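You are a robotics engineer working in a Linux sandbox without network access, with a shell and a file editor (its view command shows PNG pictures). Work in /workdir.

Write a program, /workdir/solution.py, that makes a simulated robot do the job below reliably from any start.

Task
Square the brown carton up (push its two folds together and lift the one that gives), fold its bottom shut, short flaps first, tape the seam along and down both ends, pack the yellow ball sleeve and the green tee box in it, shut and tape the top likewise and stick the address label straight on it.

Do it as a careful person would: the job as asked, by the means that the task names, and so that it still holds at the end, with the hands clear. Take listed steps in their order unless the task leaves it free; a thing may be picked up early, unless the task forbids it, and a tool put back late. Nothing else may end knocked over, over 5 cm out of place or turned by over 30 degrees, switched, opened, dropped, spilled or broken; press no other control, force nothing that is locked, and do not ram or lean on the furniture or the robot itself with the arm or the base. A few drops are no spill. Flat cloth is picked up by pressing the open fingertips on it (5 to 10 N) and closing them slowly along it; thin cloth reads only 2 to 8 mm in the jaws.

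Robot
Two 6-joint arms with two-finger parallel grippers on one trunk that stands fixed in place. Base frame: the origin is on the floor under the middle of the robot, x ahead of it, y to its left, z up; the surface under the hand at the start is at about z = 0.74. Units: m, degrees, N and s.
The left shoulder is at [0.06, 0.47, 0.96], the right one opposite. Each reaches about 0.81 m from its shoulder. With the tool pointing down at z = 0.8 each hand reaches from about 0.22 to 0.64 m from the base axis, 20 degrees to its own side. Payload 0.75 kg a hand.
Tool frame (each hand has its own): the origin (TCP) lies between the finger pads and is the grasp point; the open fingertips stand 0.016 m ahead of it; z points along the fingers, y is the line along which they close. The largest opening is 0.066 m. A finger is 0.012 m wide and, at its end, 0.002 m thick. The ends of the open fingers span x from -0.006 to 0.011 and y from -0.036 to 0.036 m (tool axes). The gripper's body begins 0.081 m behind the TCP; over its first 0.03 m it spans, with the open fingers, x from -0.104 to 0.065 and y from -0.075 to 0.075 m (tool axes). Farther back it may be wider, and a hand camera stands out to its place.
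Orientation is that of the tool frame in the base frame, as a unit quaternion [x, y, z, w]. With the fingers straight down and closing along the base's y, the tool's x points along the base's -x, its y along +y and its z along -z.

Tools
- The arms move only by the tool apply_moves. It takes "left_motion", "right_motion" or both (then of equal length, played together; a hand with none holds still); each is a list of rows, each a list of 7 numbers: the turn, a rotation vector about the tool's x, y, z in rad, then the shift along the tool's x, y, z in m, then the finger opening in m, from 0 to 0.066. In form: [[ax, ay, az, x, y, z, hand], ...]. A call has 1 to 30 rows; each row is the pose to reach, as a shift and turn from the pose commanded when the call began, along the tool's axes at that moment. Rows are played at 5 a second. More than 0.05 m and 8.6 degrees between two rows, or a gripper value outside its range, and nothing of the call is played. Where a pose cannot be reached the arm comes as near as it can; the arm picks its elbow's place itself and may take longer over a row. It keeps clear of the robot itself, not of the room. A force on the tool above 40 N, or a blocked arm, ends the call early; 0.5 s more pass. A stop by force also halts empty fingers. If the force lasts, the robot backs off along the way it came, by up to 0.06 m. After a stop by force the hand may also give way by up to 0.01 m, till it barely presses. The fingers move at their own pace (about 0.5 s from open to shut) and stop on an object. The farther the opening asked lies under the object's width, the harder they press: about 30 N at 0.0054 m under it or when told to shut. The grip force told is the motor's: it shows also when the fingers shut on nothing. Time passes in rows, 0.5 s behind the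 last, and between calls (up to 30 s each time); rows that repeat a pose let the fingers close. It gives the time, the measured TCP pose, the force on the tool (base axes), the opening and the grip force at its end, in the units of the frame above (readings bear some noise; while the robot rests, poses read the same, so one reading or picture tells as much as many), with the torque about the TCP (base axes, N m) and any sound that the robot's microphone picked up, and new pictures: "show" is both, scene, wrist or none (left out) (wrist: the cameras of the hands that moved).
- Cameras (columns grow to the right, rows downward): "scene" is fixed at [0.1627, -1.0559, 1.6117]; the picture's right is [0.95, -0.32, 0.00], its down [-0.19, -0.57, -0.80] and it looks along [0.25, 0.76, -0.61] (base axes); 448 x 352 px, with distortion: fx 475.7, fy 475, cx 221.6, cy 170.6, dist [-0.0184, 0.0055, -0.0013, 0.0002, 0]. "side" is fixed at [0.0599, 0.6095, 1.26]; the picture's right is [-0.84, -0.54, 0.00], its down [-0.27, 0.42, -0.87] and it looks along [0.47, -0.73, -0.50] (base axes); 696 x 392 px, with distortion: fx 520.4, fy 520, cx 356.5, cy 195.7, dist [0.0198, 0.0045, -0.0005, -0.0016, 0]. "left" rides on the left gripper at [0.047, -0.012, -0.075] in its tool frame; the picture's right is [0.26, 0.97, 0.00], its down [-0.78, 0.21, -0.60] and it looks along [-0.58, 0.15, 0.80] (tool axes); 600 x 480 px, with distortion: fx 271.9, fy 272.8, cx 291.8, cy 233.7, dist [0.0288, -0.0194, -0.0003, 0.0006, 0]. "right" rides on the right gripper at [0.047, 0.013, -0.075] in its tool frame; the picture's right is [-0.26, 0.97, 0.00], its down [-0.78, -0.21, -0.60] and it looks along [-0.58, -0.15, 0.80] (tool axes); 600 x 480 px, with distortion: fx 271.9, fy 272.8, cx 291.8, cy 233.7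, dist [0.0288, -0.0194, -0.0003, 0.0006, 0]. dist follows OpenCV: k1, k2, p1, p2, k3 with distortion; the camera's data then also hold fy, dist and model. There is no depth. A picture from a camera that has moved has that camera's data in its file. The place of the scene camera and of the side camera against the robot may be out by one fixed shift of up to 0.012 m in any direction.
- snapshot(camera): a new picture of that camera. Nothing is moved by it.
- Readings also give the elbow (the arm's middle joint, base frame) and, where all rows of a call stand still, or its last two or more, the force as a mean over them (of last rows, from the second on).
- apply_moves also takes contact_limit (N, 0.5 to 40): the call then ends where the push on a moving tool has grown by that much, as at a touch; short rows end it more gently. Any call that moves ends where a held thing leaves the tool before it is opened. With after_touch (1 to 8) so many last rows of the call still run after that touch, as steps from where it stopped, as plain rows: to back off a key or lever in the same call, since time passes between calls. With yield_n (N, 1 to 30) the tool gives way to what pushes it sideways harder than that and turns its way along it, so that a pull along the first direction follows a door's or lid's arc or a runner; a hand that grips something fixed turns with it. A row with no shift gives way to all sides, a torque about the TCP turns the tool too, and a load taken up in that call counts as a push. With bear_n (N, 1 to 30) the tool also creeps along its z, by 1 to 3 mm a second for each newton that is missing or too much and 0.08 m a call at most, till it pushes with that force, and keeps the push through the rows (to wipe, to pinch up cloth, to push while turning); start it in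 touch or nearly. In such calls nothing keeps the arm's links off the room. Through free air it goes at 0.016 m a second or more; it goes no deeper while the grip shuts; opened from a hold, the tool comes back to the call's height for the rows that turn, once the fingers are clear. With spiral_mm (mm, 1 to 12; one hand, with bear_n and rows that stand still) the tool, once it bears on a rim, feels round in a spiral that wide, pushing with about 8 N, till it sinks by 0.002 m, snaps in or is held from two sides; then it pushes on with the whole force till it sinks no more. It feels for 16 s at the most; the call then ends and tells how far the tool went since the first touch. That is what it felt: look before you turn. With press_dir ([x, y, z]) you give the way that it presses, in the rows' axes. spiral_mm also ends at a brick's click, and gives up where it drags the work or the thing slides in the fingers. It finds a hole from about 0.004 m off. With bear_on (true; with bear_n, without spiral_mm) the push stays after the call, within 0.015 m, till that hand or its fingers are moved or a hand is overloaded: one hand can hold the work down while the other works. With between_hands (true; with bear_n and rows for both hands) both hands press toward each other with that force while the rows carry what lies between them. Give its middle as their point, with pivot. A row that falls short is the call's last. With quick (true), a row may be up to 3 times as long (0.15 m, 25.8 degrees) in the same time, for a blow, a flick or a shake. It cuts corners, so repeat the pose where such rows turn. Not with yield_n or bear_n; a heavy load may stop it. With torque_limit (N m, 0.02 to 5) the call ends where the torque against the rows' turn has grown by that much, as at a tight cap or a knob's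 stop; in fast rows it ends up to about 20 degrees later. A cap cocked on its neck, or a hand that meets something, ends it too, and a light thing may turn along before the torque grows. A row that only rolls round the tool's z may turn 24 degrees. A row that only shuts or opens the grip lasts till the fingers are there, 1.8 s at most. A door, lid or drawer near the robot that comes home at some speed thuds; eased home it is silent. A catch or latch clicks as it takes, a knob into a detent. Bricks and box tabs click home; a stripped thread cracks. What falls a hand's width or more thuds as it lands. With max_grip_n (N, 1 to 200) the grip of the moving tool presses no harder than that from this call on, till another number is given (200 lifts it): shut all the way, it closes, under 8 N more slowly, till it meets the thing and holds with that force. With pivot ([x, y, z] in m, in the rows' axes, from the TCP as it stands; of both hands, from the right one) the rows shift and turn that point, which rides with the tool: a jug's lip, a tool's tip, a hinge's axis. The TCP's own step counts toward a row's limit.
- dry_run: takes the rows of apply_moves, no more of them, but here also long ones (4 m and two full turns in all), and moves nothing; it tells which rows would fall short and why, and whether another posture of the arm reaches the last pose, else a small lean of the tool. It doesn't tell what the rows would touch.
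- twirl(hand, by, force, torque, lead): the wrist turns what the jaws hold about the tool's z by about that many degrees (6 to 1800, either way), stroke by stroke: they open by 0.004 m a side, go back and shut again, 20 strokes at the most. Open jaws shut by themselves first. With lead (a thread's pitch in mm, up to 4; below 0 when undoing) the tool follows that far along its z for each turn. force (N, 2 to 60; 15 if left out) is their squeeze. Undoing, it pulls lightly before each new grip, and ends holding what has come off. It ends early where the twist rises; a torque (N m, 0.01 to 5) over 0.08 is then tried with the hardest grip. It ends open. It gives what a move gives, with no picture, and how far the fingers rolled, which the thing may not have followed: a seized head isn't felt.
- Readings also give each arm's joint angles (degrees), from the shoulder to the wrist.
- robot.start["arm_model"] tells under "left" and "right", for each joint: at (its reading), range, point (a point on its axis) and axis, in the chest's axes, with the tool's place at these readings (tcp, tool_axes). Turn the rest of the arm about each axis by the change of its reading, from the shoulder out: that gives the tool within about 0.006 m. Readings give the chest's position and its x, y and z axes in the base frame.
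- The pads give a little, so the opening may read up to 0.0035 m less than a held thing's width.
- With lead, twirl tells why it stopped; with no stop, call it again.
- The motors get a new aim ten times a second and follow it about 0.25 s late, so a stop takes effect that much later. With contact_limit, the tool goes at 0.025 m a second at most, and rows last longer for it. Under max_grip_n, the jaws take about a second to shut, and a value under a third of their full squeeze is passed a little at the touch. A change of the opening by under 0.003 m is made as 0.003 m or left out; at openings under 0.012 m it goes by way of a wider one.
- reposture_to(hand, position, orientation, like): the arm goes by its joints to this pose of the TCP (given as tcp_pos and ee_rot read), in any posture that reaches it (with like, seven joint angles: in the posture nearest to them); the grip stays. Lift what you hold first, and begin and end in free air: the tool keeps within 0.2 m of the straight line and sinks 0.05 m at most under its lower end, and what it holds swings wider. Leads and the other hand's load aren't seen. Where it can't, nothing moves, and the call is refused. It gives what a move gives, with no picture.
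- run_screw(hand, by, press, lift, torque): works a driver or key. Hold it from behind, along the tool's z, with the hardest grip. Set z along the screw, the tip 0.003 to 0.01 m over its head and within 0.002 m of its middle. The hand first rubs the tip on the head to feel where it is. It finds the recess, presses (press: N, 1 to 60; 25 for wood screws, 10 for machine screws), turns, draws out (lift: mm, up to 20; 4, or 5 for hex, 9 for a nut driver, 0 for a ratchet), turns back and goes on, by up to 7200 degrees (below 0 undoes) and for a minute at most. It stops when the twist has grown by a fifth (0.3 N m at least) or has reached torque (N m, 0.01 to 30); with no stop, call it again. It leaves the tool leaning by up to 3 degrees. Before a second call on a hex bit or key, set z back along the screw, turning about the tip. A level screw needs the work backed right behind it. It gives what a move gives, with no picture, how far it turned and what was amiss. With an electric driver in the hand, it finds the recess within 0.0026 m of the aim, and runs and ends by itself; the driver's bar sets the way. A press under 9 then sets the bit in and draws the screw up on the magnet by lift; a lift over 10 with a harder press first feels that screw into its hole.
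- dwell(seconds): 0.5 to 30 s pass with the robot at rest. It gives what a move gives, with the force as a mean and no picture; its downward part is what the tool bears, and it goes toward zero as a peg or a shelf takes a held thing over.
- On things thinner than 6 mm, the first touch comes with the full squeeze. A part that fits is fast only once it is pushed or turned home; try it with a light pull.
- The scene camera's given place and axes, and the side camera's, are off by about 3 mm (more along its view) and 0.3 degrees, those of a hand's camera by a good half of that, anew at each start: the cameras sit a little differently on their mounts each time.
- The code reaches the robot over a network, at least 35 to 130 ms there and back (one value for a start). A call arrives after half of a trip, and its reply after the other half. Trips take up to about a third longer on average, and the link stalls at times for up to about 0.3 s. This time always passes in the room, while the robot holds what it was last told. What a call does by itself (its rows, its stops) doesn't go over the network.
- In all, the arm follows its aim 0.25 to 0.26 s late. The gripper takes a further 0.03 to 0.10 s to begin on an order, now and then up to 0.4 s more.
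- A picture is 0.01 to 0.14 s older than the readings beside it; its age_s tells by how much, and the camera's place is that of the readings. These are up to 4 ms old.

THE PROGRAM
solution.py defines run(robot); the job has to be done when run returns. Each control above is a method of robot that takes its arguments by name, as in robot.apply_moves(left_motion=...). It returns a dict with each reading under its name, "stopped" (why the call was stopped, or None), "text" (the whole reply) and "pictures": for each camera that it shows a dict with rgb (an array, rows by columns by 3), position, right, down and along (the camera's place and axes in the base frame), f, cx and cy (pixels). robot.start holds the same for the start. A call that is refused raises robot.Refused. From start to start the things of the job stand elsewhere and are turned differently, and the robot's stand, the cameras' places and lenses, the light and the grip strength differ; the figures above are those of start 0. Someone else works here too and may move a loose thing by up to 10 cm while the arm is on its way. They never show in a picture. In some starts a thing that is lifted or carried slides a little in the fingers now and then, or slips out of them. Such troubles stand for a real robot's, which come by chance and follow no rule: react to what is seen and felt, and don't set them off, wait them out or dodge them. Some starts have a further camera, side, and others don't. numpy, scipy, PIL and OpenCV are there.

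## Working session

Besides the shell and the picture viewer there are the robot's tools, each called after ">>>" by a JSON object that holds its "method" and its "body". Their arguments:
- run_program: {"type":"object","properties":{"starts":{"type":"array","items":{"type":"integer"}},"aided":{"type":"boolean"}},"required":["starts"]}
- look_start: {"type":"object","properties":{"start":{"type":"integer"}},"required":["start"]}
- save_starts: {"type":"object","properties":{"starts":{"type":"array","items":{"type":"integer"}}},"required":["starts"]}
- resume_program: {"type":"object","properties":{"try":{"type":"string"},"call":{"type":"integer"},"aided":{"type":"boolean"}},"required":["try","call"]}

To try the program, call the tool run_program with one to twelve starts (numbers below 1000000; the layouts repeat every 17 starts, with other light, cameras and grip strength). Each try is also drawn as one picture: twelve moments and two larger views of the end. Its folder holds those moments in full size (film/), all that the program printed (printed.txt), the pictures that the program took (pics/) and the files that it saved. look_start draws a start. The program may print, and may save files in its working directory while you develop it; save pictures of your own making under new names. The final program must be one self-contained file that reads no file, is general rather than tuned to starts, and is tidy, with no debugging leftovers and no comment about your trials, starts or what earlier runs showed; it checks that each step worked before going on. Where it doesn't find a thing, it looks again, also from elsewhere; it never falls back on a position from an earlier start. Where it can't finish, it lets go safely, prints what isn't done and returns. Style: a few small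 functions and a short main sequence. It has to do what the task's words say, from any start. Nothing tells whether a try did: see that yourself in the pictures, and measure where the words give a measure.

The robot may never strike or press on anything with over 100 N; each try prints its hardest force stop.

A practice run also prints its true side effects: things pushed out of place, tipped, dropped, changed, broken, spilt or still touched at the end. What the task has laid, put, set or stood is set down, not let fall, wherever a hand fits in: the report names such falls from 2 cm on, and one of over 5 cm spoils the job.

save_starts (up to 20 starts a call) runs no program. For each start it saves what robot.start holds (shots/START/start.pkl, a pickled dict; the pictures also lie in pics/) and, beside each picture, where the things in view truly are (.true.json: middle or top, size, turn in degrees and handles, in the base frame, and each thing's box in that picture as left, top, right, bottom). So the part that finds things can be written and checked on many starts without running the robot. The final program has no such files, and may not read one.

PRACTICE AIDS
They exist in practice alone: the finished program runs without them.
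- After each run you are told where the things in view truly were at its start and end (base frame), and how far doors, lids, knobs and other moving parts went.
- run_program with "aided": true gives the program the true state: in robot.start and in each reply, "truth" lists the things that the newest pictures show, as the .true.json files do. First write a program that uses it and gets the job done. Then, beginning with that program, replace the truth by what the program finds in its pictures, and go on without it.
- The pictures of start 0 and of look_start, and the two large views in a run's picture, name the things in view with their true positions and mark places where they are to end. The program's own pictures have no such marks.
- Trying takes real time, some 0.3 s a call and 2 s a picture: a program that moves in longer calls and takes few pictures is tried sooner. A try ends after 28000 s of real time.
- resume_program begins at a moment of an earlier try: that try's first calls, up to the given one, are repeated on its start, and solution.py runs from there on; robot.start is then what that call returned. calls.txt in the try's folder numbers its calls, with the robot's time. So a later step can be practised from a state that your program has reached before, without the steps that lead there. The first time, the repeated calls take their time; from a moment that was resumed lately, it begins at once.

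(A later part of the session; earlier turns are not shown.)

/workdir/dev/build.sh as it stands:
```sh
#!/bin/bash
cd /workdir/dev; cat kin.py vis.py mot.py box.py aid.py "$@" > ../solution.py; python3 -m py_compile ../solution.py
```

```bash
cd /workdir && ls -la . new dev && cat new/build.sh && cat new/a_geom.py
```

```text
.:
total 108
drwxr-xr-x 10 agent agent  4096 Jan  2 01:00 .
drwxr-xr-x 22 root  root   4096 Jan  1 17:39 ..
drwxr-xr-x  2 agent agent  4096 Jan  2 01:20 __pycache__
drwxr-xr-x  2 agent agent  4096 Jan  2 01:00 dev
-rwxr-xr-x  1 agent agent   401 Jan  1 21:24 last.sh
-rw-r--r--  1 agent agent   699 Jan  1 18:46 mont.py
drwxr-xr-x  2 agent agent  4096 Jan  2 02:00 new
drwxr-xr-x  2 agent agent  4096 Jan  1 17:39 pics
drwxr-xr-x 81 agent agent  4096 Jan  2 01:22 runs
-rw-r--r--  1 agent agent   563 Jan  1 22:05 sc.py
drwxr-xr-x 19 agent agent  4096 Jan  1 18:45 shots
-rw-r--r--  1 agent agent 41150 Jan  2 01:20 solution.py
drwxr-xr-x  3 agent agent  4096 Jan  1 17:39 start0
drwxr-xr-x  2 agent agent  4096 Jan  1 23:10 v

dev:
total 196
drwxr-xr-x  2 agent agent  4096 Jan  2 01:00 .
drwxr-xr-x 10 agent agent  4096 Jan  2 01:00 ..
-rw-r--r--  1 agent agent  4113 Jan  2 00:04 aid.py
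-rw-r--r--  1 agent agent  1476 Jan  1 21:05 box.py
-rwxr-xr-x  1 agent agent   128 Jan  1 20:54 build.sh
-rw-r--r--  1 agent agent   463 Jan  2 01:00 c0.py
-rw-r--r--  1 agent agent  2727 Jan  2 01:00 c1.py
-rw-r--r--  1 agent agent  9010 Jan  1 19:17 c13.pkl
-rw-r--r--  1 agent agent   678 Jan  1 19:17 dbg.py
-rw-r--r--  1 agent agent  3210 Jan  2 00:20 design.py
-rw-r--r--  1 agent agent   669 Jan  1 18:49 e1.py
-rw-r--r--  1 agent agent  2540 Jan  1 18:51 e2.py
-rw-r--r--  1 agent agent  1084 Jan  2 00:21 e3.py
-rw-r--r--  1 agent agent   592 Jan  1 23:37 e4.py
-rw-r--r--  1 agent agent  1024 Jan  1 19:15 e5.py
-rw-r--r--  1 agent agent  6575 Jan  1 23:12 fold.py
-rw-r--r--  1 agent agent  8223 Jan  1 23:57 gun.py
-rw-r--r--  1 agent agent  6345 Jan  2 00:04 hack.py
-rw-r--r--  1 agent agent  2780 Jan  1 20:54 kin.py
-rw-r--r--  1 agent agent   893 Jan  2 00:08 label.py
-rw-r--r--  1 agent agent  2146 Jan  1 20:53 mock.py
-rw-r--r--  1 agent agent 15566 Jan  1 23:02 mot.py
-rw-r--r--  1 agent agent  1477 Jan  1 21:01 old_back.py
-rw-r--r--  1 agent agent  2936 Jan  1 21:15 old_fold.py
-rw-r--r--  1 agent agent  1869 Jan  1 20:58 old_hold.py
-rw-r--r--  1 agent agent  1893 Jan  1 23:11 pack.py
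-rw-r--r--  1 agent agent  1123 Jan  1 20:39 standup.py
-rw-r--r--  1 agent agent   254 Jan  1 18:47 t0.py
-rw-r--r--  1 agent agent   695 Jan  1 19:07 t1.py
-rw-r--r--  1 agent agent  1151 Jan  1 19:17 t2.py
-rw-r--r--  1 agent agent  2492 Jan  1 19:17 t3.py
-rw-r--r--  1 agent agent  1325 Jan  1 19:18 t4.py
-rw-r--r--  1 agent agent  1707 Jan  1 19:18 t5.py
-rw-r--r--  1 agent agent   958 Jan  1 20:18 t6.py
-rw-r--r--  1 agent agent  1241 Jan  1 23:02 t7.py
-rw-r--r--  1 agent agent  1428 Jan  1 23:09 t8.py
-rw-r--r--  1 agent agent  7683 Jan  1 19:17 vis.py
-rw-r--r--  1 agent agent  1269 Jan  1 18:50 viz.py

new:
total 100
drwxr-xr-x  2 agent agent  4096 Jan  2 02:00 .
drwxr-xr-x 10 agent agent  4096 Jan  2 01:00 ..
-rw-r--r--  1 agent agent  9717 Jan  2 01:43 a_geom.py
-rw-r--r--  1 agent agent 10794 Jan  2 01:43 b_vision.py
-rwxr-xr-x  1 agent agent   104 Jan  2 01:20 build.sh
-rw-r--r--  1 agent agent 12167 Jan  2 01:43 c_motion.py
-rw-r--r--  1 agent agent  9172 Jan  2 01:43 d_things.py
-rw-r--r--  1 agent agent   701 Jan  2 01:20 mock0.py
-rw-r--r--  1 agent agent  1590 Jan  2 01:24 off.py
-rw-r--r--  1 agent agent  2273 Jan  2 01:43 t1.py
-rw-r--r--  1 agent agent   724 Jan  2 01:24 t2.py
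-rw-r--r--  1 agent agent  2209 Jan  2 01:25 t3.py
-rw-r--r--  1 agent agent  2307 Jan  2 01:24 t4.py
-rw-r--r--  1 agent agent  2585 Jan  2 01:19 t5.py
-rw-r--r--  1 agent agent   489 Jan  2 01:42 t6.py
-rw-r--r--  1 agent agent  1961 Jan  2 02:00 t7.py
-rw-r--r--  1 agent agent  1003 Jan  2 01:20 x1.py
#!/bin/bash
cd /workdir/new; cat [a-f]_*.py "$@" > ../solution.py; python3 -m py_compile ../solution.py
"""Set up a flat carton, pack it, tape it and label it, with two arms and their cameras.

Lengths are in metres and angles in degrees, but joint angles and rotation vectors are in radians.
A pose is a 4 x 4 matrix in the base frame. A box is a pair of a pose and three half sizes.
"""
import copy
from itertools import combinations, product

import cv2
import numpy as np
from scipy.spatial.transform import Rotation

X, Y, Z = np.eye(3)
TABLE = 0.74
RANDOM = np.random.default_rng(0)


class Failed(Exception):
    """A step that did not work out."""


# ---------------------------------------------------------------- geometry

def unit(v):
    return np.asarray(v, float) / np.linalg.norm(v, axis=-1, keepdims=True)


def turned(rotation_vector):
    return cv2.Rodrigues(np.asarray(rotation_vector, float))[0]


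def rot(axis, degrees):
    return turned(unit(axis) * np.radians(degrees))


def rotvec(R):
    return Rotation.from_matrix(R[:3, :3]).as_rotvec()


def heading(degrees):
    return rot(Z, degrees) @ X


def bearing(v):
    return np.degrees(np.arctan2(v[1], v[0]))


def tilt(toward, degrees):
    """Straight down, but leaning toward a level direction."""
    return unit(toward) * np.sin(np.radians(degrees)) - Z * np.cos(np.radians(degrees))


def axes(z, x=None, y=None):
    """The rotation with this z axis and, as nearly as may be, this x or y axis."""
    z = unit(z)
    y = unit(np.cross(z, x) if y is None else y - z * np.dot(y, z))
    return np.column_stack([np.cross(y, z), y, z])


def pose(position=(0, 0, 0), R=np.eye(3)):
    T = np.eye(4)
    T[:3, :3], T[:3, 3] = R, position
    return T


def inv(T):
    return pose(-T[:3, :3].T @ T[:3, 3], T[:3, :3].T)


def at(T, points):
    return np.asarray(points, float) @ T[:3, :3].T + T[:3, 3]


def moved(T, shift):
    return pose(T[:3, 3] + shift, T[:3, :3])


def distance(A, B):
    return np.linalg.norm(A[:3, 3] - B[:3, 3])


def angle(A, B):
    return np.degrees(np.arccos(np.clip(((A[:3, :3] * B[:3, :3]).sum() - 1) / 2, -1, 1)))


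def blend(A, B, share):
    return pose((1 - share) * A[:3, 3] + share * B[:3, 3], A[:3, :3] @ turned(share * rotvec(inv(A) @ B)))


def steps(A, goals, step, turn):
    """Poses that lead from A through the goals, at most this far apart."""
    out = []
    for B in goals:
        n = int(np.ceil(max(distance(A, B) / step, angle(A, B) / turn, 1)))
        out += [blend(A, B, (k + 1) / n) for k in range(n)]
        A = B
    return out


def block(corner, opposite):
    return pose((np.array(corner) + opposite) / 2), np.abs(np.array(opposite) - corner) / 2


def carried(T, boxes):
    return [(T @ B, half) for B, half in boxes]


def stacked(boxes):
    return [np.array(part) for part in zip(*boxes)]


def place(boxes, owner, local):
    """Points in the boxes, each given by its box's index and by coordinates from -1 to 1."""
    T, half = stacked(boxes)
    return np.einsum("nij,nj->ni", T[owner, :3, :3], local * half[owner]) + T[owner, :3, 3]


def corners(boxes):
    signs = np.array(list(product((-1, 1), repeat=3)))
    return place(boxes, np.repeat(np.arange(len(boxes)), 8), np.tile(signs, (len(boxes), 1)))


def gap(these, those):
    """How far apart two lists of boxes are at least, up to 0.1; below 0 where they overlap."""
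    (A, half_a), (B, half_b) = stacked(these), stacked(those)
    between = np.einsum("aij,abi->abj", A[:, :3, :3], B[None, :, :3, 3] - A[:, None, :3, 3])
    outside = np.linalg.norm(np.maximum(np.abs(between) - half_a[:, None], 0), axis=2)
    a, b = np.nonzero(outside - np.linalg.norm(half_b, axis=1) < 0.1)
    R = np.einsum("nij,nik->nkj", A[a, :3, :3], B[b, :3, :3])
    ways = np.concatenate([np.broadcast_to(np.eye(3), R.shape), R, *[np.cross(e, R) for e in np.eye(3)]], 1)
    ways = ways / (np.linalg.norm(ways, axis=2, keepdims=True) + 1e-9)
    apart = (np.abs(ways @ between[a, b, :, None]) - np.abs(ways) @ half_a[a, :, None]
             - np.abs(ways @ R.transpose(0, 2, 1)) @ half_b[b, :, None])
    return np.where(np.abs(ways).max(2) > 0.5, apart[..., 0], -1).max(1).min(initial=0.1)


def first_hit(boxes, origin, rays):
    """How far along each ray the nearest of the boxes lies; inf where there is none."""
    nearest = np.full(len(rays), np.inf)
    for T, half in boxes:
        start, way = at(inv(T), origin), rays @ T[:3, :3] + 1e-12
        a, b = (-half - start) / way, (half - start) / way
        enter, leave = np.minimum(a, b).max(1), np.maximum(a, b).min(1)
        nearest = np.where((0 < enter) & (enter < leave), np.minimum(nearest, enter), nearest)
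    return nearest


# ---------------------------------------------------------------- kinematics

SIDES = ("left", "right")
SIGN = {"left": -1.0, "right": 1.0}
SHOULDER = {"left": np.array([0.06, 0.47, 0.96]), "right": np.array([0.06, -0.47, 0.96])}
LOWEST, HIGHEST = np.radians([[-175, -104, 2, -175, -105, -175], [175, 70, 178, 175, 126, 175]])
HOME = np.radians([15, -5, 90, 0, 85, 0])
HAND, OPEN = 0.2, 0.066
PALM = [block([-0.022, -0.075, -0.072], [0.022, 0.075, -0.1]), block([0.022, -0.03, -0.073], [0.065, 0.03, -0.1]),
        block([-0.115, -0.035, -0.09], [-0.04, 0.035, -0.137]), block([-0.03, -0.03, -0.1], [0.03, 0.03, -0.22])]


def tool(tip, z, x=None, y=None):
    """The tool pose that has its fingertips at this point."""
    R = axes(z, x, y)
    return pose(tip - 0.016 * R[:, 2], R)


def backed(T, by):
    return T @ pose(-by * Z)


class Chain:
    """An arm's geometry. `error` holds its joints' offsets, its base's shift and turn, and its links' excess lengths."""

    def __init__(self, side, error=np.zeros(14)):
        self.signs, self.offset = np.array([SIGN[side], 1, 1, SIGN[side], 1, SIGN[side]]), error[:6]
        self.base = pose(SHOULDER[side] + error[6:9], turned(error[9:12]))
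        self.upper_arm, self.forearm = np.array([0.0595, 0, 0.3 + error[12]]), 0.3 + error[13]

    def places(self, q):
        """The elbow's place, the wrist's place and the tool's pose at these joint readings."""
        a = self.signs * (q + self.offset)
        R = self.base[:3, :3] @ turned(a[0] * Z) @ turned(a[1] * Y)
        elbow = self.base[:3, 3] + R @ self.upper_arm
        R = R @ turned(a[2] * Y)
        wrist = elbow + self.forearm * R[:, 2]
        R = R @ turned(a[3] * Z) @ turned(a[4] * Y) @ turned(a[5] * Z)
        return elbow, wrist, pose(wrist + HAND * R[:, 2], R)

    def forward(self, q):
        return self.places(q)[2]

    def solutions(self, T):
        """All joint readings, with the elbow up, that give this tool pose."""
        T = inv(self.base) @ T
        reach, upper, fore = T[:3, 3] - HAND * T[:3, 2], np.linalg.norm(self.upper_arm), self.forearm
        cosine = (reach @ reach - upper ** 2 - fore ** 2) / (2 * upper * fore)
        if abs(cosine) > 1:
            return []
        bend, yaw, crook = np.arccos(cosine), np.arctan2(reach[1], reach[0]), np.arcsin(self.upper_arm[0] / upper)
        lift = np.arctan2(np.hypot(*reach[:2]), reach[2]) - np.arctan2(fore * np.sin(bend), upper + fore * cosine)
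        M = (turned(yaw * Z) @ turned((lift + bend) * Y)).T @ T[:3, :3]
        both = [[yaw, lift - crook, bend + crook, np.arctan2(k * M[1, 2], k * M[0, 2]),
                 k * np.arccos(np.clip(M[2, 2], -1, 1)), np.arctan2(k * M[2, 1], -k * M[2, 0])] for k in (1, -1)]
        return [q for q in self.signs * both - self.offset if np.all(LOWEST <= q) and np.all(q <= HIGHEST)]

    def follow(self, q, poses):
        """The joint readings that lead on from q through the poses, or None."""
        qs = [q]
        for T in poses:
            near = [q for q in self.solutions(T) if np.abs(q - qs[-1]).max() < 0.9]
            if not near:
                return None
            qs.append(near[0])
        return qs[1:]

    def postures(self, path):
        """The ways in which the arm can follow a path: how awkward each is, and its joint readings."""
        if not all(map(self.solutions, path)):
            return
        poses = steps(path[0], path, 0.025, 10)
        for qs in filter(None, [self.follow(first, poses) for first in self.solutions(path[0])]):
            room = np.minimum(qs - LOWEST, HIGHEST - qs).min(0) - [0, 0, 0.2, 0, 0, 0]
            tight = np.maximum(0.35 - np.r_[room, np.abs(qs)[:, 4].min()], 0)
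            if room.min() > 0.1:
                yield 20 * tight @ tight + 0.03 * np.abs(qs)[:, [3, 5]].max(0).sum(), qs

    def lag(self, q, way, load, push):
        """How far each joint rests from its command: last moved that way, with a load in kg, pushing with a force."""
        def work(q):
            elbow, wrist, T = self.places(q)
            weight = 9.8 * (1.1 * elbow[2] + 0.9 * wrist[2] + 0.9 * (T[2, 3] - 0.09 * T[2, 2]))
            return np.array([weight, T[:3, 3] @ (push + 9.8 * load * Z)])

        own, outer = (work(q) - [work(q + 1e-4 * u) for u in np.eye(6)]).T / 1e-4
        friction = [0.1, 0.12, 0.2, 0.22, 0.22, 0.2] + np.abs(own) * [0, 0.06, 0.055, 0, 0, 0]
        sag = own * [0, 0.106, 0.105, 0.5, 0.33, 0] + outer * [0.72, 0.17, 0.17, 0.55, 0.4, 0.5]
        return np.radians(sag - way * friction)


def travelled(a, b):
    """How far a part of the arm may move between two sets of joint angles."""
    return np.abs(b - a) @ [0.6, 0.6, 0.45, 0.22, 0.22, 0.15]


def fingers(width):
    sections = (0.01, 0.006, 0.016, -0.005), (0.018, 0.015, -0.005, -0.03), (0.026, 0.024, -0.03, -0.072)
    return [block([-x, k * width / 2, front], [x, k * (width / 2 + y), back])
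            for k in (1, -1) for x, y, front, back in sections]


def limb(a, b):
    R = axes(b - a, y=np.cross(b - a, Z + 1e-3 * X))
    return pose((a + b) / 2, R), np.array([0.03, 0.03, np.linalg.norm(b - a) / 2 + 0.02])
```

```bash
cd /workdir && cat new/c_motion.py
```

```text
# ---------------------------------------------------------------- the robot

class Arm:
    """One arm. Its poses are true ones, by its calibrated `chain`; the robot reckons by the `nominal` one."""

    def __init__(self, rig, side):
        self.rig, self.side = rig, side
        self.chain = self.nominal = Chain(side)
        self.held, self.in_hand, self.load, self.grip = None, np.eye(4), 0.0, OPEN
        self.halt()

    def halt(self):
        """Take the place where the arm is as the one that it was sent to."""
        self.goal, self.sent, self.way = self.q, self.nominal.forward(self.q), np.zeros(6)
        self.push = self.pushed = np.zeros(3)

    @property
    def q(self):
        return np.radians(np.delete(self.rig.last[f"{self.side}_joint angles"], 2))

    @property
    def width(self):
        return self.rig.last[f"{self.side}_width"]

    @property
    def tcp(self):
        return self.chain.forward(self.q)

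    @property
    def aim(self):
        return self.chain.forward(self.goal)

    def take(self, thing):
        """From now on the thing goes with the hand."""
        self.held, self.in_hand = thing, inv(self.tcp) @ thing.T

    def shape(self, q, whole=True):
        """The hand and the forearm as boxes; the fingers and what they hold only if `whole`."""
        elbow, wrist, T = self.chain.places(q)
        hand = PALM + fingers(self.width) * whole
        if self.held and whole:
            hand = hand + carried(self.in_hand, self.held.parts())
        return carried(T, hand) + [limb(elbow, wrist)]

    def obstacles(self, but=None):
        other = self.rig.arms[self.side == "left"]
        things = [thing for thing in self.rig.things if thing not in (but, self.held, other.held)]
        return self.rig.furniture + [box for thing in things for box in thing.boxes()] + other.shape(other.goal)

    def command(self, q, way, push):
        """The pose to ask for, so that the arm gets to these joint angles in spite of sag and friction."""
        return self.nominal.forward(q - self.chain.lag(q, way, self.load, push))

    def plan(self, poses):
        """For each pose the joint angles, the way in which each joint last moved, and the command."""
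        qs, way, plan = self.chain.follow(self.goal, poses), self.way, []
        if qs is None:
            raise Failed(f"the {self.side} hand cannot follow its path")
        for before, q, push in zip([self.goal] + qs, qs, np.linspace(self.pushed, self.push, len(qs) + 1)[1:]):
            way = np.clip(way + (q - before) / 0.003, -1, 1)
            plan.append((q, way, self.command(q, way, push)))
        return plan

    def move(self, *goals, grip=None, step=0.025, **options):
        return self.rig.play({self: steps(self.aim, goals, step, 6)}, grip, **options)

    def shift(self, by, **options):
        return self.move(moved(self.aim, by), **options)

    def jaws(self, width, **options):
        self.move(self.aim, self.aim, grip=width, **options)

    def press(self, force, T):
        """Press with this force on what lies about at T; gives how far off it turned out to be."""
        self.push, offset = force, np.zeros(3)
        for _ in range(6):
            self.move(moved(T, offset), moved(T, offset), step=0.005)
            sunk = (self.tcp - self.aim)[:3, 3] @ unit(force)
            offset = offset + sunk * unit(force)
            if abs(sunk) < 0.0015:
                return offset
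        raise Failed(f"the {self.side} hand found nothing to press on")

    def repose(self, q):
        """Go to these joint angles by the joints."""
        way = np.sign(q - self.goal)
        T = self.command(q, way, self.push)
        try:
            self.rig.note(self.rig.robot.reposture_to(
                hand=self.side, position=T[:3, 3].tolist(), like=np.insert(np.degrees(q), 2, 0).tolist(),
                orientation=Rotation.from_matrix(T[:3, :3]).as_quat().tolist()))
            self.sent, self.goal, self.way, self.pushed = T, q, way, self.push
        except self.rig.robot.Refused:
            if np.abs(q - self.goal).max() < 0.1:
                raise Failed(f"the {self.side} arm finds no way") from None
            self.repose((self.goal + q) / 2)
            self.repose(q)

    def route(self, q):
        """Joint angles to pass on the way to q, round whatever is in the way."""
        boxes = self.obstacles()
        ends = [(end, gap(self.shape(end), boxes) - 0.002) for end in (self.goal, q)]

        def clear(a, b):
            share = 0.0
            while True:
                here = a + (b - a) * min(share, 1)
                room = gap(self.shape(here), boxes)
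                if room < min(0.03, *[least + 0.07 * travelled(here, end) for end, least in ends]):
                    return False
                if share >= 1:
                    return True
                share += max(0.025, room) / (travelled(a, b) + 1e-9)

        trees = [[self.goal]], [[q]]
        for turn in range(3000):
            grown, other = trees[turn % 2], trees[1 - turn % 2]
            path = grown[RANDOM.integers(len(grown))]
            if turn:
                step = RANDOM.uniform(0.1, 0.9) * RANDOM.normal([0, -0.3, -0.1, 0, 0, 0], [0.5, 0.3, 0.3, 0.7, 0.7, 0.7])
                via = np.clip(path[-1] + step, LOWEST + [0, 0.9, 0.3, 0.1, 0.1, 0.1], HIGHEST - [0, 0.1, 0.5, 0.1, 0.1, 0.1])
                if not clear(via, path[-1]):
                    continue
                path = path + [via]
                grown.append(path)
            rest = min(other, key=lambda branch: travelled(branch[-1], path[-1]))
            if clear(path[-1], rest[-1]):
                path, route = rest + path[::-1] if turn % 2 else path + rest[::-1], []
                while len(path) > 1:
                    path = path[next(k for k in range(len(path) - 1, 0, -1) if k == 1 or clear(path[0], path[k])):]
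                    route.append(path[0])
                return route
        raise Failed(f"the {self.side} arm finds no free way")

    def travel(self, q):
        for via in self.route(q):
            for between in np.linspace(self.goal, via, int(np.abs(via - self.goal).max() / 1.3) + 2)[1:]:
                self.repose(between)
                if self.rig.last.get("stopped"):
                    self.halt()
                    raise Failed(f"the {self.side} arm was stopped on its way")

    def choose(self, path, options, boxes=None, dislike=None, margin=0.012):
        """The option whose path(*option) is easiest and clearest: its cost, itself and its first joint angles."""
        boxes, best = boxes or self.obstacles(), (np.inf, None, None)
        ways = [(cost + (dislike(*option) if dislike else 0), option, qs)
                for option in options for cost, qs in self.chain.postures(path(*option))]
        for cost, option, qs in sorted(ways, key=lambda way: way[0]):
            if cost >= best[0]:
                break
            room = gap([box for q in qs for box in self.shape(q, whole=False)], boxes)
            cost += 2 * (max(margin - room, 0) / margin) ** 2
            if cost < best[0] and room > -0.004:
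                best = cost, option, qs[0]
        return best

    def begin(self, path, options, watch=None, **rules):
        """Go to the start of the best path and give its option; begin anew if the watched thing has been moved."""
        options = list(options)
        for _ in range(4):
            _, option, q = self.choose(path, options, **rules)
            if option is None:
                raise Failed(f"the {self.side} hand has no room for its work")
            self.travel(q)
            if watch is None or self.rig.locate(watch) < 0.015:
                return option
        raise Failed(f"the {watch.name} does not stay in place")


class Rig:
    """Both arms, the cameras, and what is known of the room."""

    def __init__(self, robot):
        self.robot, self.last = robot, robot.start
        self.furniture, self.things = [block([0, -2, 0], [2, 2, TABLE]), block([-0.3, -0.6, 0], [0.19, 0.6, 0.83])], []
        self.arms = self.left, self.right = Arm(self, "left"), Arm(self, "right")
        self.cameras = []
        for name, picture in robot.start["pictures"].items():
            arm, T = dict(zip(SIDES, self.arms)).get(name), pose(picture["position"], axes(picture["along"], x=picture["right"]))
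            self.cameras.append(Camera(name, picture, inv(arm.tcp) @ T if arm else T, arm))

    def note(self, reply):
        self.last = reply
        for arm in self.arms:
            if arm.held:
                arm.held.T = arm.tcp @ arm.in_hand

    def heard(self, sound):
        return any(line.startswith("heard") and sound in line for line in self.last["text"].splitlines())

    def rows(self, paths, grip):
        """Plans for paths of equal length, with their steps split to the size that a row may have."""
        rows = {arm: [] for arm in paths}
        widths = {arm: np.broadcast_to(arm.grip if grip is None else grip, len(path)) for arm, path in paths.items()}
        for k, step in enumerate(zip(*[arm.plan(path) for arm, path in paths.items()])):
            before = [rows[arm][-1][2] if k else arm.sent for arm in paths]
            n = max(len(steps(A, [B], 0.048, 8.3)) for A, (_, _, B) in zip(before, step))
            for arm, A, (q, way, B) in zip(paths, before, step):
                rows[arm] += [(q, way, blend(A, B, (i + 1) / n), widths[arm][k]) for i in range(n)]
        return rows

    def play(self, paths, grip=None, **options):
        """Play the arms' paths together; tells whether a touch that was asked for ended them."""
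        rows = self.rows(paths, grip)
        for first in range(0, max(map(len, rows.values())), 30):
            batch = {arm: rows[arm][first:first + 30] for arm in paths}
            motions = {f"{arm.side}_motion": [[*rotvec(inv(arm.sent) @ T), *(inv(arm.sent) @ T)[:3, 3], float(width)]
                                              for _, _, T, width in batch[arm]] for arm in paths}
            self.note(self.robot.apply_moves(**motions, **options))
            stopped, short = self.last["stopped"], [arm for arm in paths if f"{arm.side} hand out of reach" in self.last["text"]]
            for arm in paths:
                (arm.goal, arm.way, arm.sent, arm.grip), arm.pushed = batch[arm][-1], arm.push
                if stopped or arm in short:
                    arm.halt()
                if stopped and "row's line" in stopped:
                    arm.sent = arm.command(arm.q, arm.way, arm.push)
            for arm in short:
                arm.repose(arm.goal)
            if stopped and "contact_limit" in options:
                return True
            if short or stopped:
                raise Failed(f"a move ended early ({stopped or 'out of reach'})")
        return False

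    def both(self, *pairs, step=0.025, turn=6.0):
        """Move the hands together through pairs of poses."""
        paths = {arm: [arm.aim] for arm in self.arms}
        for pair in pairs:
            n = max(len(steps(path[-1], [T], step, turn)) for path, T in zip(paths.values(), pair))
            for path, T in zip(paths.values(), pair):
                path += [blend(path[-1], T, (k + 1) / n) for k in range(n)]
        self.play({arm: path[1:] for arm, path in paths.items()})

    def view(self, camera):
        parts = []
        for arm in self.arms:
            if arm is camera.arm:
                parts += carried(arm.tcp, fingers(arm.width))
            else:
                parts += arm.shape(arm.q)[-1:] + carried(arm.tcp, PALM + fingers(arm.width))
                parts.append(limb(SHOULDER[arm.side], arm.chain.places(arm.q)[0]))
        return View(camera, camera.arm.tcp @ camera.mount if camera.arm else camera.mount, [corners([box]) for box in parts])

    def shoot(self, view):
        return view.develop(self.robot.snapshot(camera=view.camera.name)["pictures"][view.camera.name])

    def views(self, points):
        """New pictures from the cameras that have some of the points in view."""
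        return [self.shoot(view) for view in map(self.view, self.cameras) if view.sees(points).mean() > 0.15]
```

```bash
cd /workdir && cat new/b_vision.py
```

```text
# ---------------------------------------------------------------- vision

def sample(image, pixels):
    pixels = np.asarray(pixels, np.float32)
    rows = pixels.reshape(-1, pixels.shape[-2], 2)
    values = cv2.remap(image, rows[..., 0], rows[..., 1], cv2.INTER_LINEAR)
    return values.reshape(pixels.shape[:-1] + image.shape[2:])


class Camera:
    """A lens, its pose (on the tool, if an arm carries it) and the tint in which it shows the table."""

    def __init__(self, name, picture, mount, arm):
        self.name, self.mount, self.arm, self.white = name, mount, arm, np.zeros(3)
        self.size = np.shape(picture["rgb"])[:2]
        self.K = np.array([[picture["f"], 0, picture["cx"]], [0, picture.get("fy", picture["f"]), picture["cy"]], Z])
        self.dist = np.array(picture.get("dist", np.zeros(5)), float)

    def pixels(self, points):
        x, y = np.moveaxis(points[..., :2] / np.maximum(points[..., 2:], 0.002), -1, 0)
        k1, k2, p1, p2, _ = self.dist
        r2 = np.minimum(x * x + y * y, 2.2)
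        scale = 1 + k1 * r2 + k2 * r2 * r2 + 2 * (p1 * np.clip(y, -2, 2) + p2 * np.clip(x, -2, 2))
        pixels = np.stack([x * scale + p2 * r2, y * scale + p1 * r2], -1) * np.diag(self.K)[:2] + self.K[:2, 2]
        return np.where(points[..., 2:] > 0, pixels, -1e4)

    def rays(self, pixels):
        flat = cv2.undistortPoints(np.asarray(pixels, float).reshape(-1, 1, 2), self.K, self.dist)[:, 0]
        return unit(np.column_stack([flat, np.ones(len(flat))]))


class View:
    """What a camera sees from the pose T; `free` is where no part of the robot is in the picture."""

    def __init__(self, camera, T, robot_parts):
        self.camera, self.T = camera, T
        self.free = np.ones(camera.size, np.uint8)
        for part in robot_parts:
            points = at(inv(T), part)
            if points[:, 2].max() > 0.005:
                points[:, 2] = np.maximum(points[:, 2], 0.005)
                cv2.fillConvexPoly(self.free, cv2.convexHull(camera.pixels(points).astype(np.int32)), 0)
        self.free = cv2.erode(self.free, np.ones((9, 9), np.uint8))

    def develop(self, picture):
        """Take in the picture. A tint is the logarithm of red over green, green over blue and brightness."""
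        self.rgb = np.asarray(picture["rgb"])
        logs = np.log(cv2.GaussianBlur(self.rgb.astype(np.float32), (0, 0), 0.9) + 6)
        self.tint = (logs @ [[1, 0, 1 / 3], [-1, 1, 1 / 3], [0, -1, 1 / 3]] - self.camera.white).astype(np.float32)
        return self

    def posed(self, T):
        other = copy.copy(self)
        other.T = T
        return other

    def project(self, points):
        return self.camera.pixels(at(inv(self.T), points))

    def sees(self, points):
        return sample(self.free, self.project(points)) > 0

    def hits(self, boxes, pixels):
        return first_hit(boxes, self.T[:3, 3], self.camera.rays(pixels) @ self.T[:3, :3].T)

    def likeness(self, colour):
        """From 1 where the picture has this colour to -1 where it has another; 0 where the robot is."""
        unlike = (((self.tint - colour.tint) / colour.spread) ** 2).sum(-1)
        return ((2 / (1 + unlike ** 2) - 1) * self.free).astype(np.float32)


class Colour:
    """A tint, how much it may vary, and the mix of tints that best sets it off from what is around."""

    def __init__(self, tint, spread, contrast):
        self.tint, self.spread, self.contrast = np.array([tint, spread, contrast], np.float32)


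def solve(misses, x, spread, scale):
    """One least squares step that plays down misses beyond `scale`; x is expected within `spread` of zero."""
    free = np.flatnonzero(spread)
    miss = misses(x)
    slopes = np.column_stack([(misses(x + 1e-3 * spread * u) - miss) / 1e-3 for u in np.eye(len(x))[free]])
    weighed = slopes.T * 0.05 / (1 + (miss / scale) ** 2) ** 2
    step = np.zeros(len(x))
    step[free] = np.linalg.solve(weighed @ slopes + np.eye(len(free)), weighed @ miss + x[free] / spread[free])
    return x - spread * step


class Matches:
    """The features that two of the views share: for each, the two views' indices and its ray in either camera."""

    def __init__(self, views):
        sift, features, found = cv2.SIFT_create(contrastThreshold=0.02), [], []
        for index, view in enumerate(views):
            points, looks = sift.detectAndCompute(cv2.cvtColor(view.rgb, cv2.COLOR_RGB2GRAY), view.free)
            if len(points) > 1:
                features.append((index, view.camera.rays([p.pt for p in points]), np.float32(unit(np.sqrt(looks)))))
        for (i, rays_i, looks_i), (j, rays_j, looks_j) in combinations(features, 2):
            unlike = 1 - looks_i @ looks_j.T
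            best, (first, second) = unlike.argmin(1), np.partition(unlike, 1, axis=1)[:, :2].T
            sure = np.flatnonzero((unlike.argmin(0)[best] == np.arange(len(best))) & (first < 0.64 * second))
            found.append((np.tile([i, j], (len(sure), 1)), np.stack([rays_i[sure], rays_j[best[sure]]], 1)))
        self.pairs, self.rays = map(np.concatenate, zip(*found))

    def lines(self, views):
        """The first camera's place, the way to the second one, and the two rays in the room."""
        T = np.array([view.T for view in views])[self.pairs]
        return T[:, 0, :3, 3], T[:, 1, :3, 3] - T[:, 0, :3, 3], *np.einsum("nkij,nkj->kni", T[..., :3, :3], self.rays)

    def misses(self, views):
        """By about how many pixels the two rays miss each other."""
        _, base, a, b = self.lines(views)
        across_a, across_b = np.cross(base, a), np.cross(base, b)
        return 270 * (across_a * b).sum(1) / np.sqrt((across_a ** 2 + across_b ** 2).sum(1) + 1e-12)

    def places(self, views):
        origin, base, a, b = self.lines(views)
        normal = np.cross(a, b)
        depth = (np.cross(base, b) * normal).sum(1) / ((normal ** 2).sum(1) + 1e-12)
        good = (np.abs(self.misses(views)) < 1) & (depth > 0) & (np.linalg.norm(normal, axis=1) > 0.1)
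        return (origin + depth[:, None] * a)[good]


def scatter(boxes, count):
    """Points spread through the boxes, more of them in the larger ones."""
    area = np.array([np.sort(half)[1:].prod() for _, half in boxes])
    return place(boxes, RANDOM.choice(len(boxes), count, p=area / area.sum()), RANDOM.uniform(-1, 1, (count, 3)))


def search(views, colour, boxes, centre, spread):
    """Slide and turn the boxes to where the views show the colour; gives the shift along x and y and the turn."""
    images = [cv2.GaussianBlur(view.likeness(colour), (0, 0), 2) for view in views]
    points = scatter(boxes, 80) - centre
    tries = RANDOM.uniform(-1, 1, (int(400 + 1e4 * spread[0] * spread[1]), 3)) * spread
    tries[0] = 0
    for blur in 0.75 ** np.arange(9):
        flat = (points @ [1, 1j, 0]) * np.exp(1j * tries[:, 2:]) + tries[:, :2] @ [[1], [1j]]
        placed = centre + np.stack(np.broadcast_arrays(flat.real, flat.imag, points[:, 2]), -1)
        score = sum(sample(image, view.project(placed)).mean(1) for view, image in zip(views, images))
        best = tries[np.argsort(-score)[:20]]
        tries = np.vstack([best, np.repeat(best, 10, 0) + RANDOM.normal(size=(200, 3)) * blur * [0.02, 0.02, spread[2] / 4]])
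    return best[0]


def edge_points(boxes, spacing=0.006):
    """Points along the boxes' edges, as `place` takes them, and each one's direction."""
    owner, local, along = [], [], []
    for (index, (_, half)), k in product(enumerate(boxes), range(3)):
        n = int(2 * half[k] / spacing)
        for a, b in product((1, -1), repeat=2) if n > 1 else ():
            local += [np.roll([(2 * np.arange(n) + 1) / n - 1, [a] * n, [b] * n], k, axis=0).T]
            owner, along = owner + [index] * n, along + [np.eye(3)[k]] * n
    return np.array(owner), np.vstack(local), np.array(along)


def outline(view, boxes, others):
    """The edge points that lie on the boxes' outline in a view, with their pixels and outward directions."""
    owner, local, along = edge_points(boxes)
    points = place(boxes, owner, local)
    pixels = view.project(points)
    out = unit((view.project(place(boxes, owner, local + 0.01 * along)) - pixels + 1e-9) @ [[0, -1], [1, 0]])
    ahead, behind = (np.isfinite(view.hits(boxes, pixels + k * out)) for k in (0.4, -0.4))
    out[ahead] *= -1
    keep = (ahead != behind) & np.isinf(view.hits(boxes, pixels + 4 * out)) & view.sees(points)
    keep &= first_hit(others, view.T[:3, 3], points - view.T[:3, 3]) > 1
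    return owner[keep], local[keep], pixels[keep], out[keep]


def seek_edges(view, colour, pixels, out, reach):
    """From each pixel, the place along its direction where the colour ends, and whether there is one."""
    offsets = np.arange(-reach - 2, reach + 3)
    lines, across = pixels[:, None] + offsets[:, None] * out[:, None], out[:, None, ::-1] * [1, -1]
    values = sum(sample(view.tint, lines + k * across) for k in (-1.5, 0, 1.5)) @ colour.contrast / 3
    free = sample(view.free, lines) > 0
    fall = (values[:, :-2] - values[:, 2:]) * (free[:, :-2] & free[:, 2:])
    before, here, after = fall[:, :-2], fall[:, 1:-1], fall[:, 2:]
    merit = (np.minimum(here, 0.2) + 0.3 * here) * np.exp(-0.5 * (offsets[2:-2] / reach) ** 2)
    best = np.arange(len(pixels)), np.argmax(merit * (here >= np.maximum(before, after)), 1)
    fine = np.clip(0.5 * (after - before)[best] / np.maximum((2 * here - before - after)[best], 1e-6), -0.5, 0.5)
    return pixels + (offsets[2:-2][best[1]] + fine)[:, None] * out, here[best] > 0.07


def fit(scene, x, spread, others, reaches=(20, 14, 10, 6, 4, 3), more=lambda views: []):
    """Find x so that scene(x), views and things, has the outlines that are seen; gives x and the share that fits."""
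    for reach in reaches:
        (views, things), edges, count = scene(x), [], 0
        for (i, view), (k, thing) in product(enumerate(views), enumerate(things)):
            hiding = others + [box for other in things if other is not thing for box in other.boxes()]
            owner, local, pixels, out = outline(view, thing.looks(), hiding)
            if len(owner):
                found, clear = seek_edges(view, thing.colour, pixels, out, reach)
                edges.append((i, k, owner[clear], local[clear], found[clear], out[clear]))
                count += len(owner)

        def misses(x):
            views, things = scene(x)
            boxes = [thing.looks() for thing in things]
            return np.concatenate([more(views)] + [((views[i].project(place(boxes[k], owner, local)) - found) * out).sum(1)
                                                   for i, k, owner, local, found, out in edges])

        for _ in range(2):
            x = solve(misses, x, spread, max(1.5, reach / 3))
    return x, (np.abs(misses(x)) < 2.5).sum() / max(count, 30)
```

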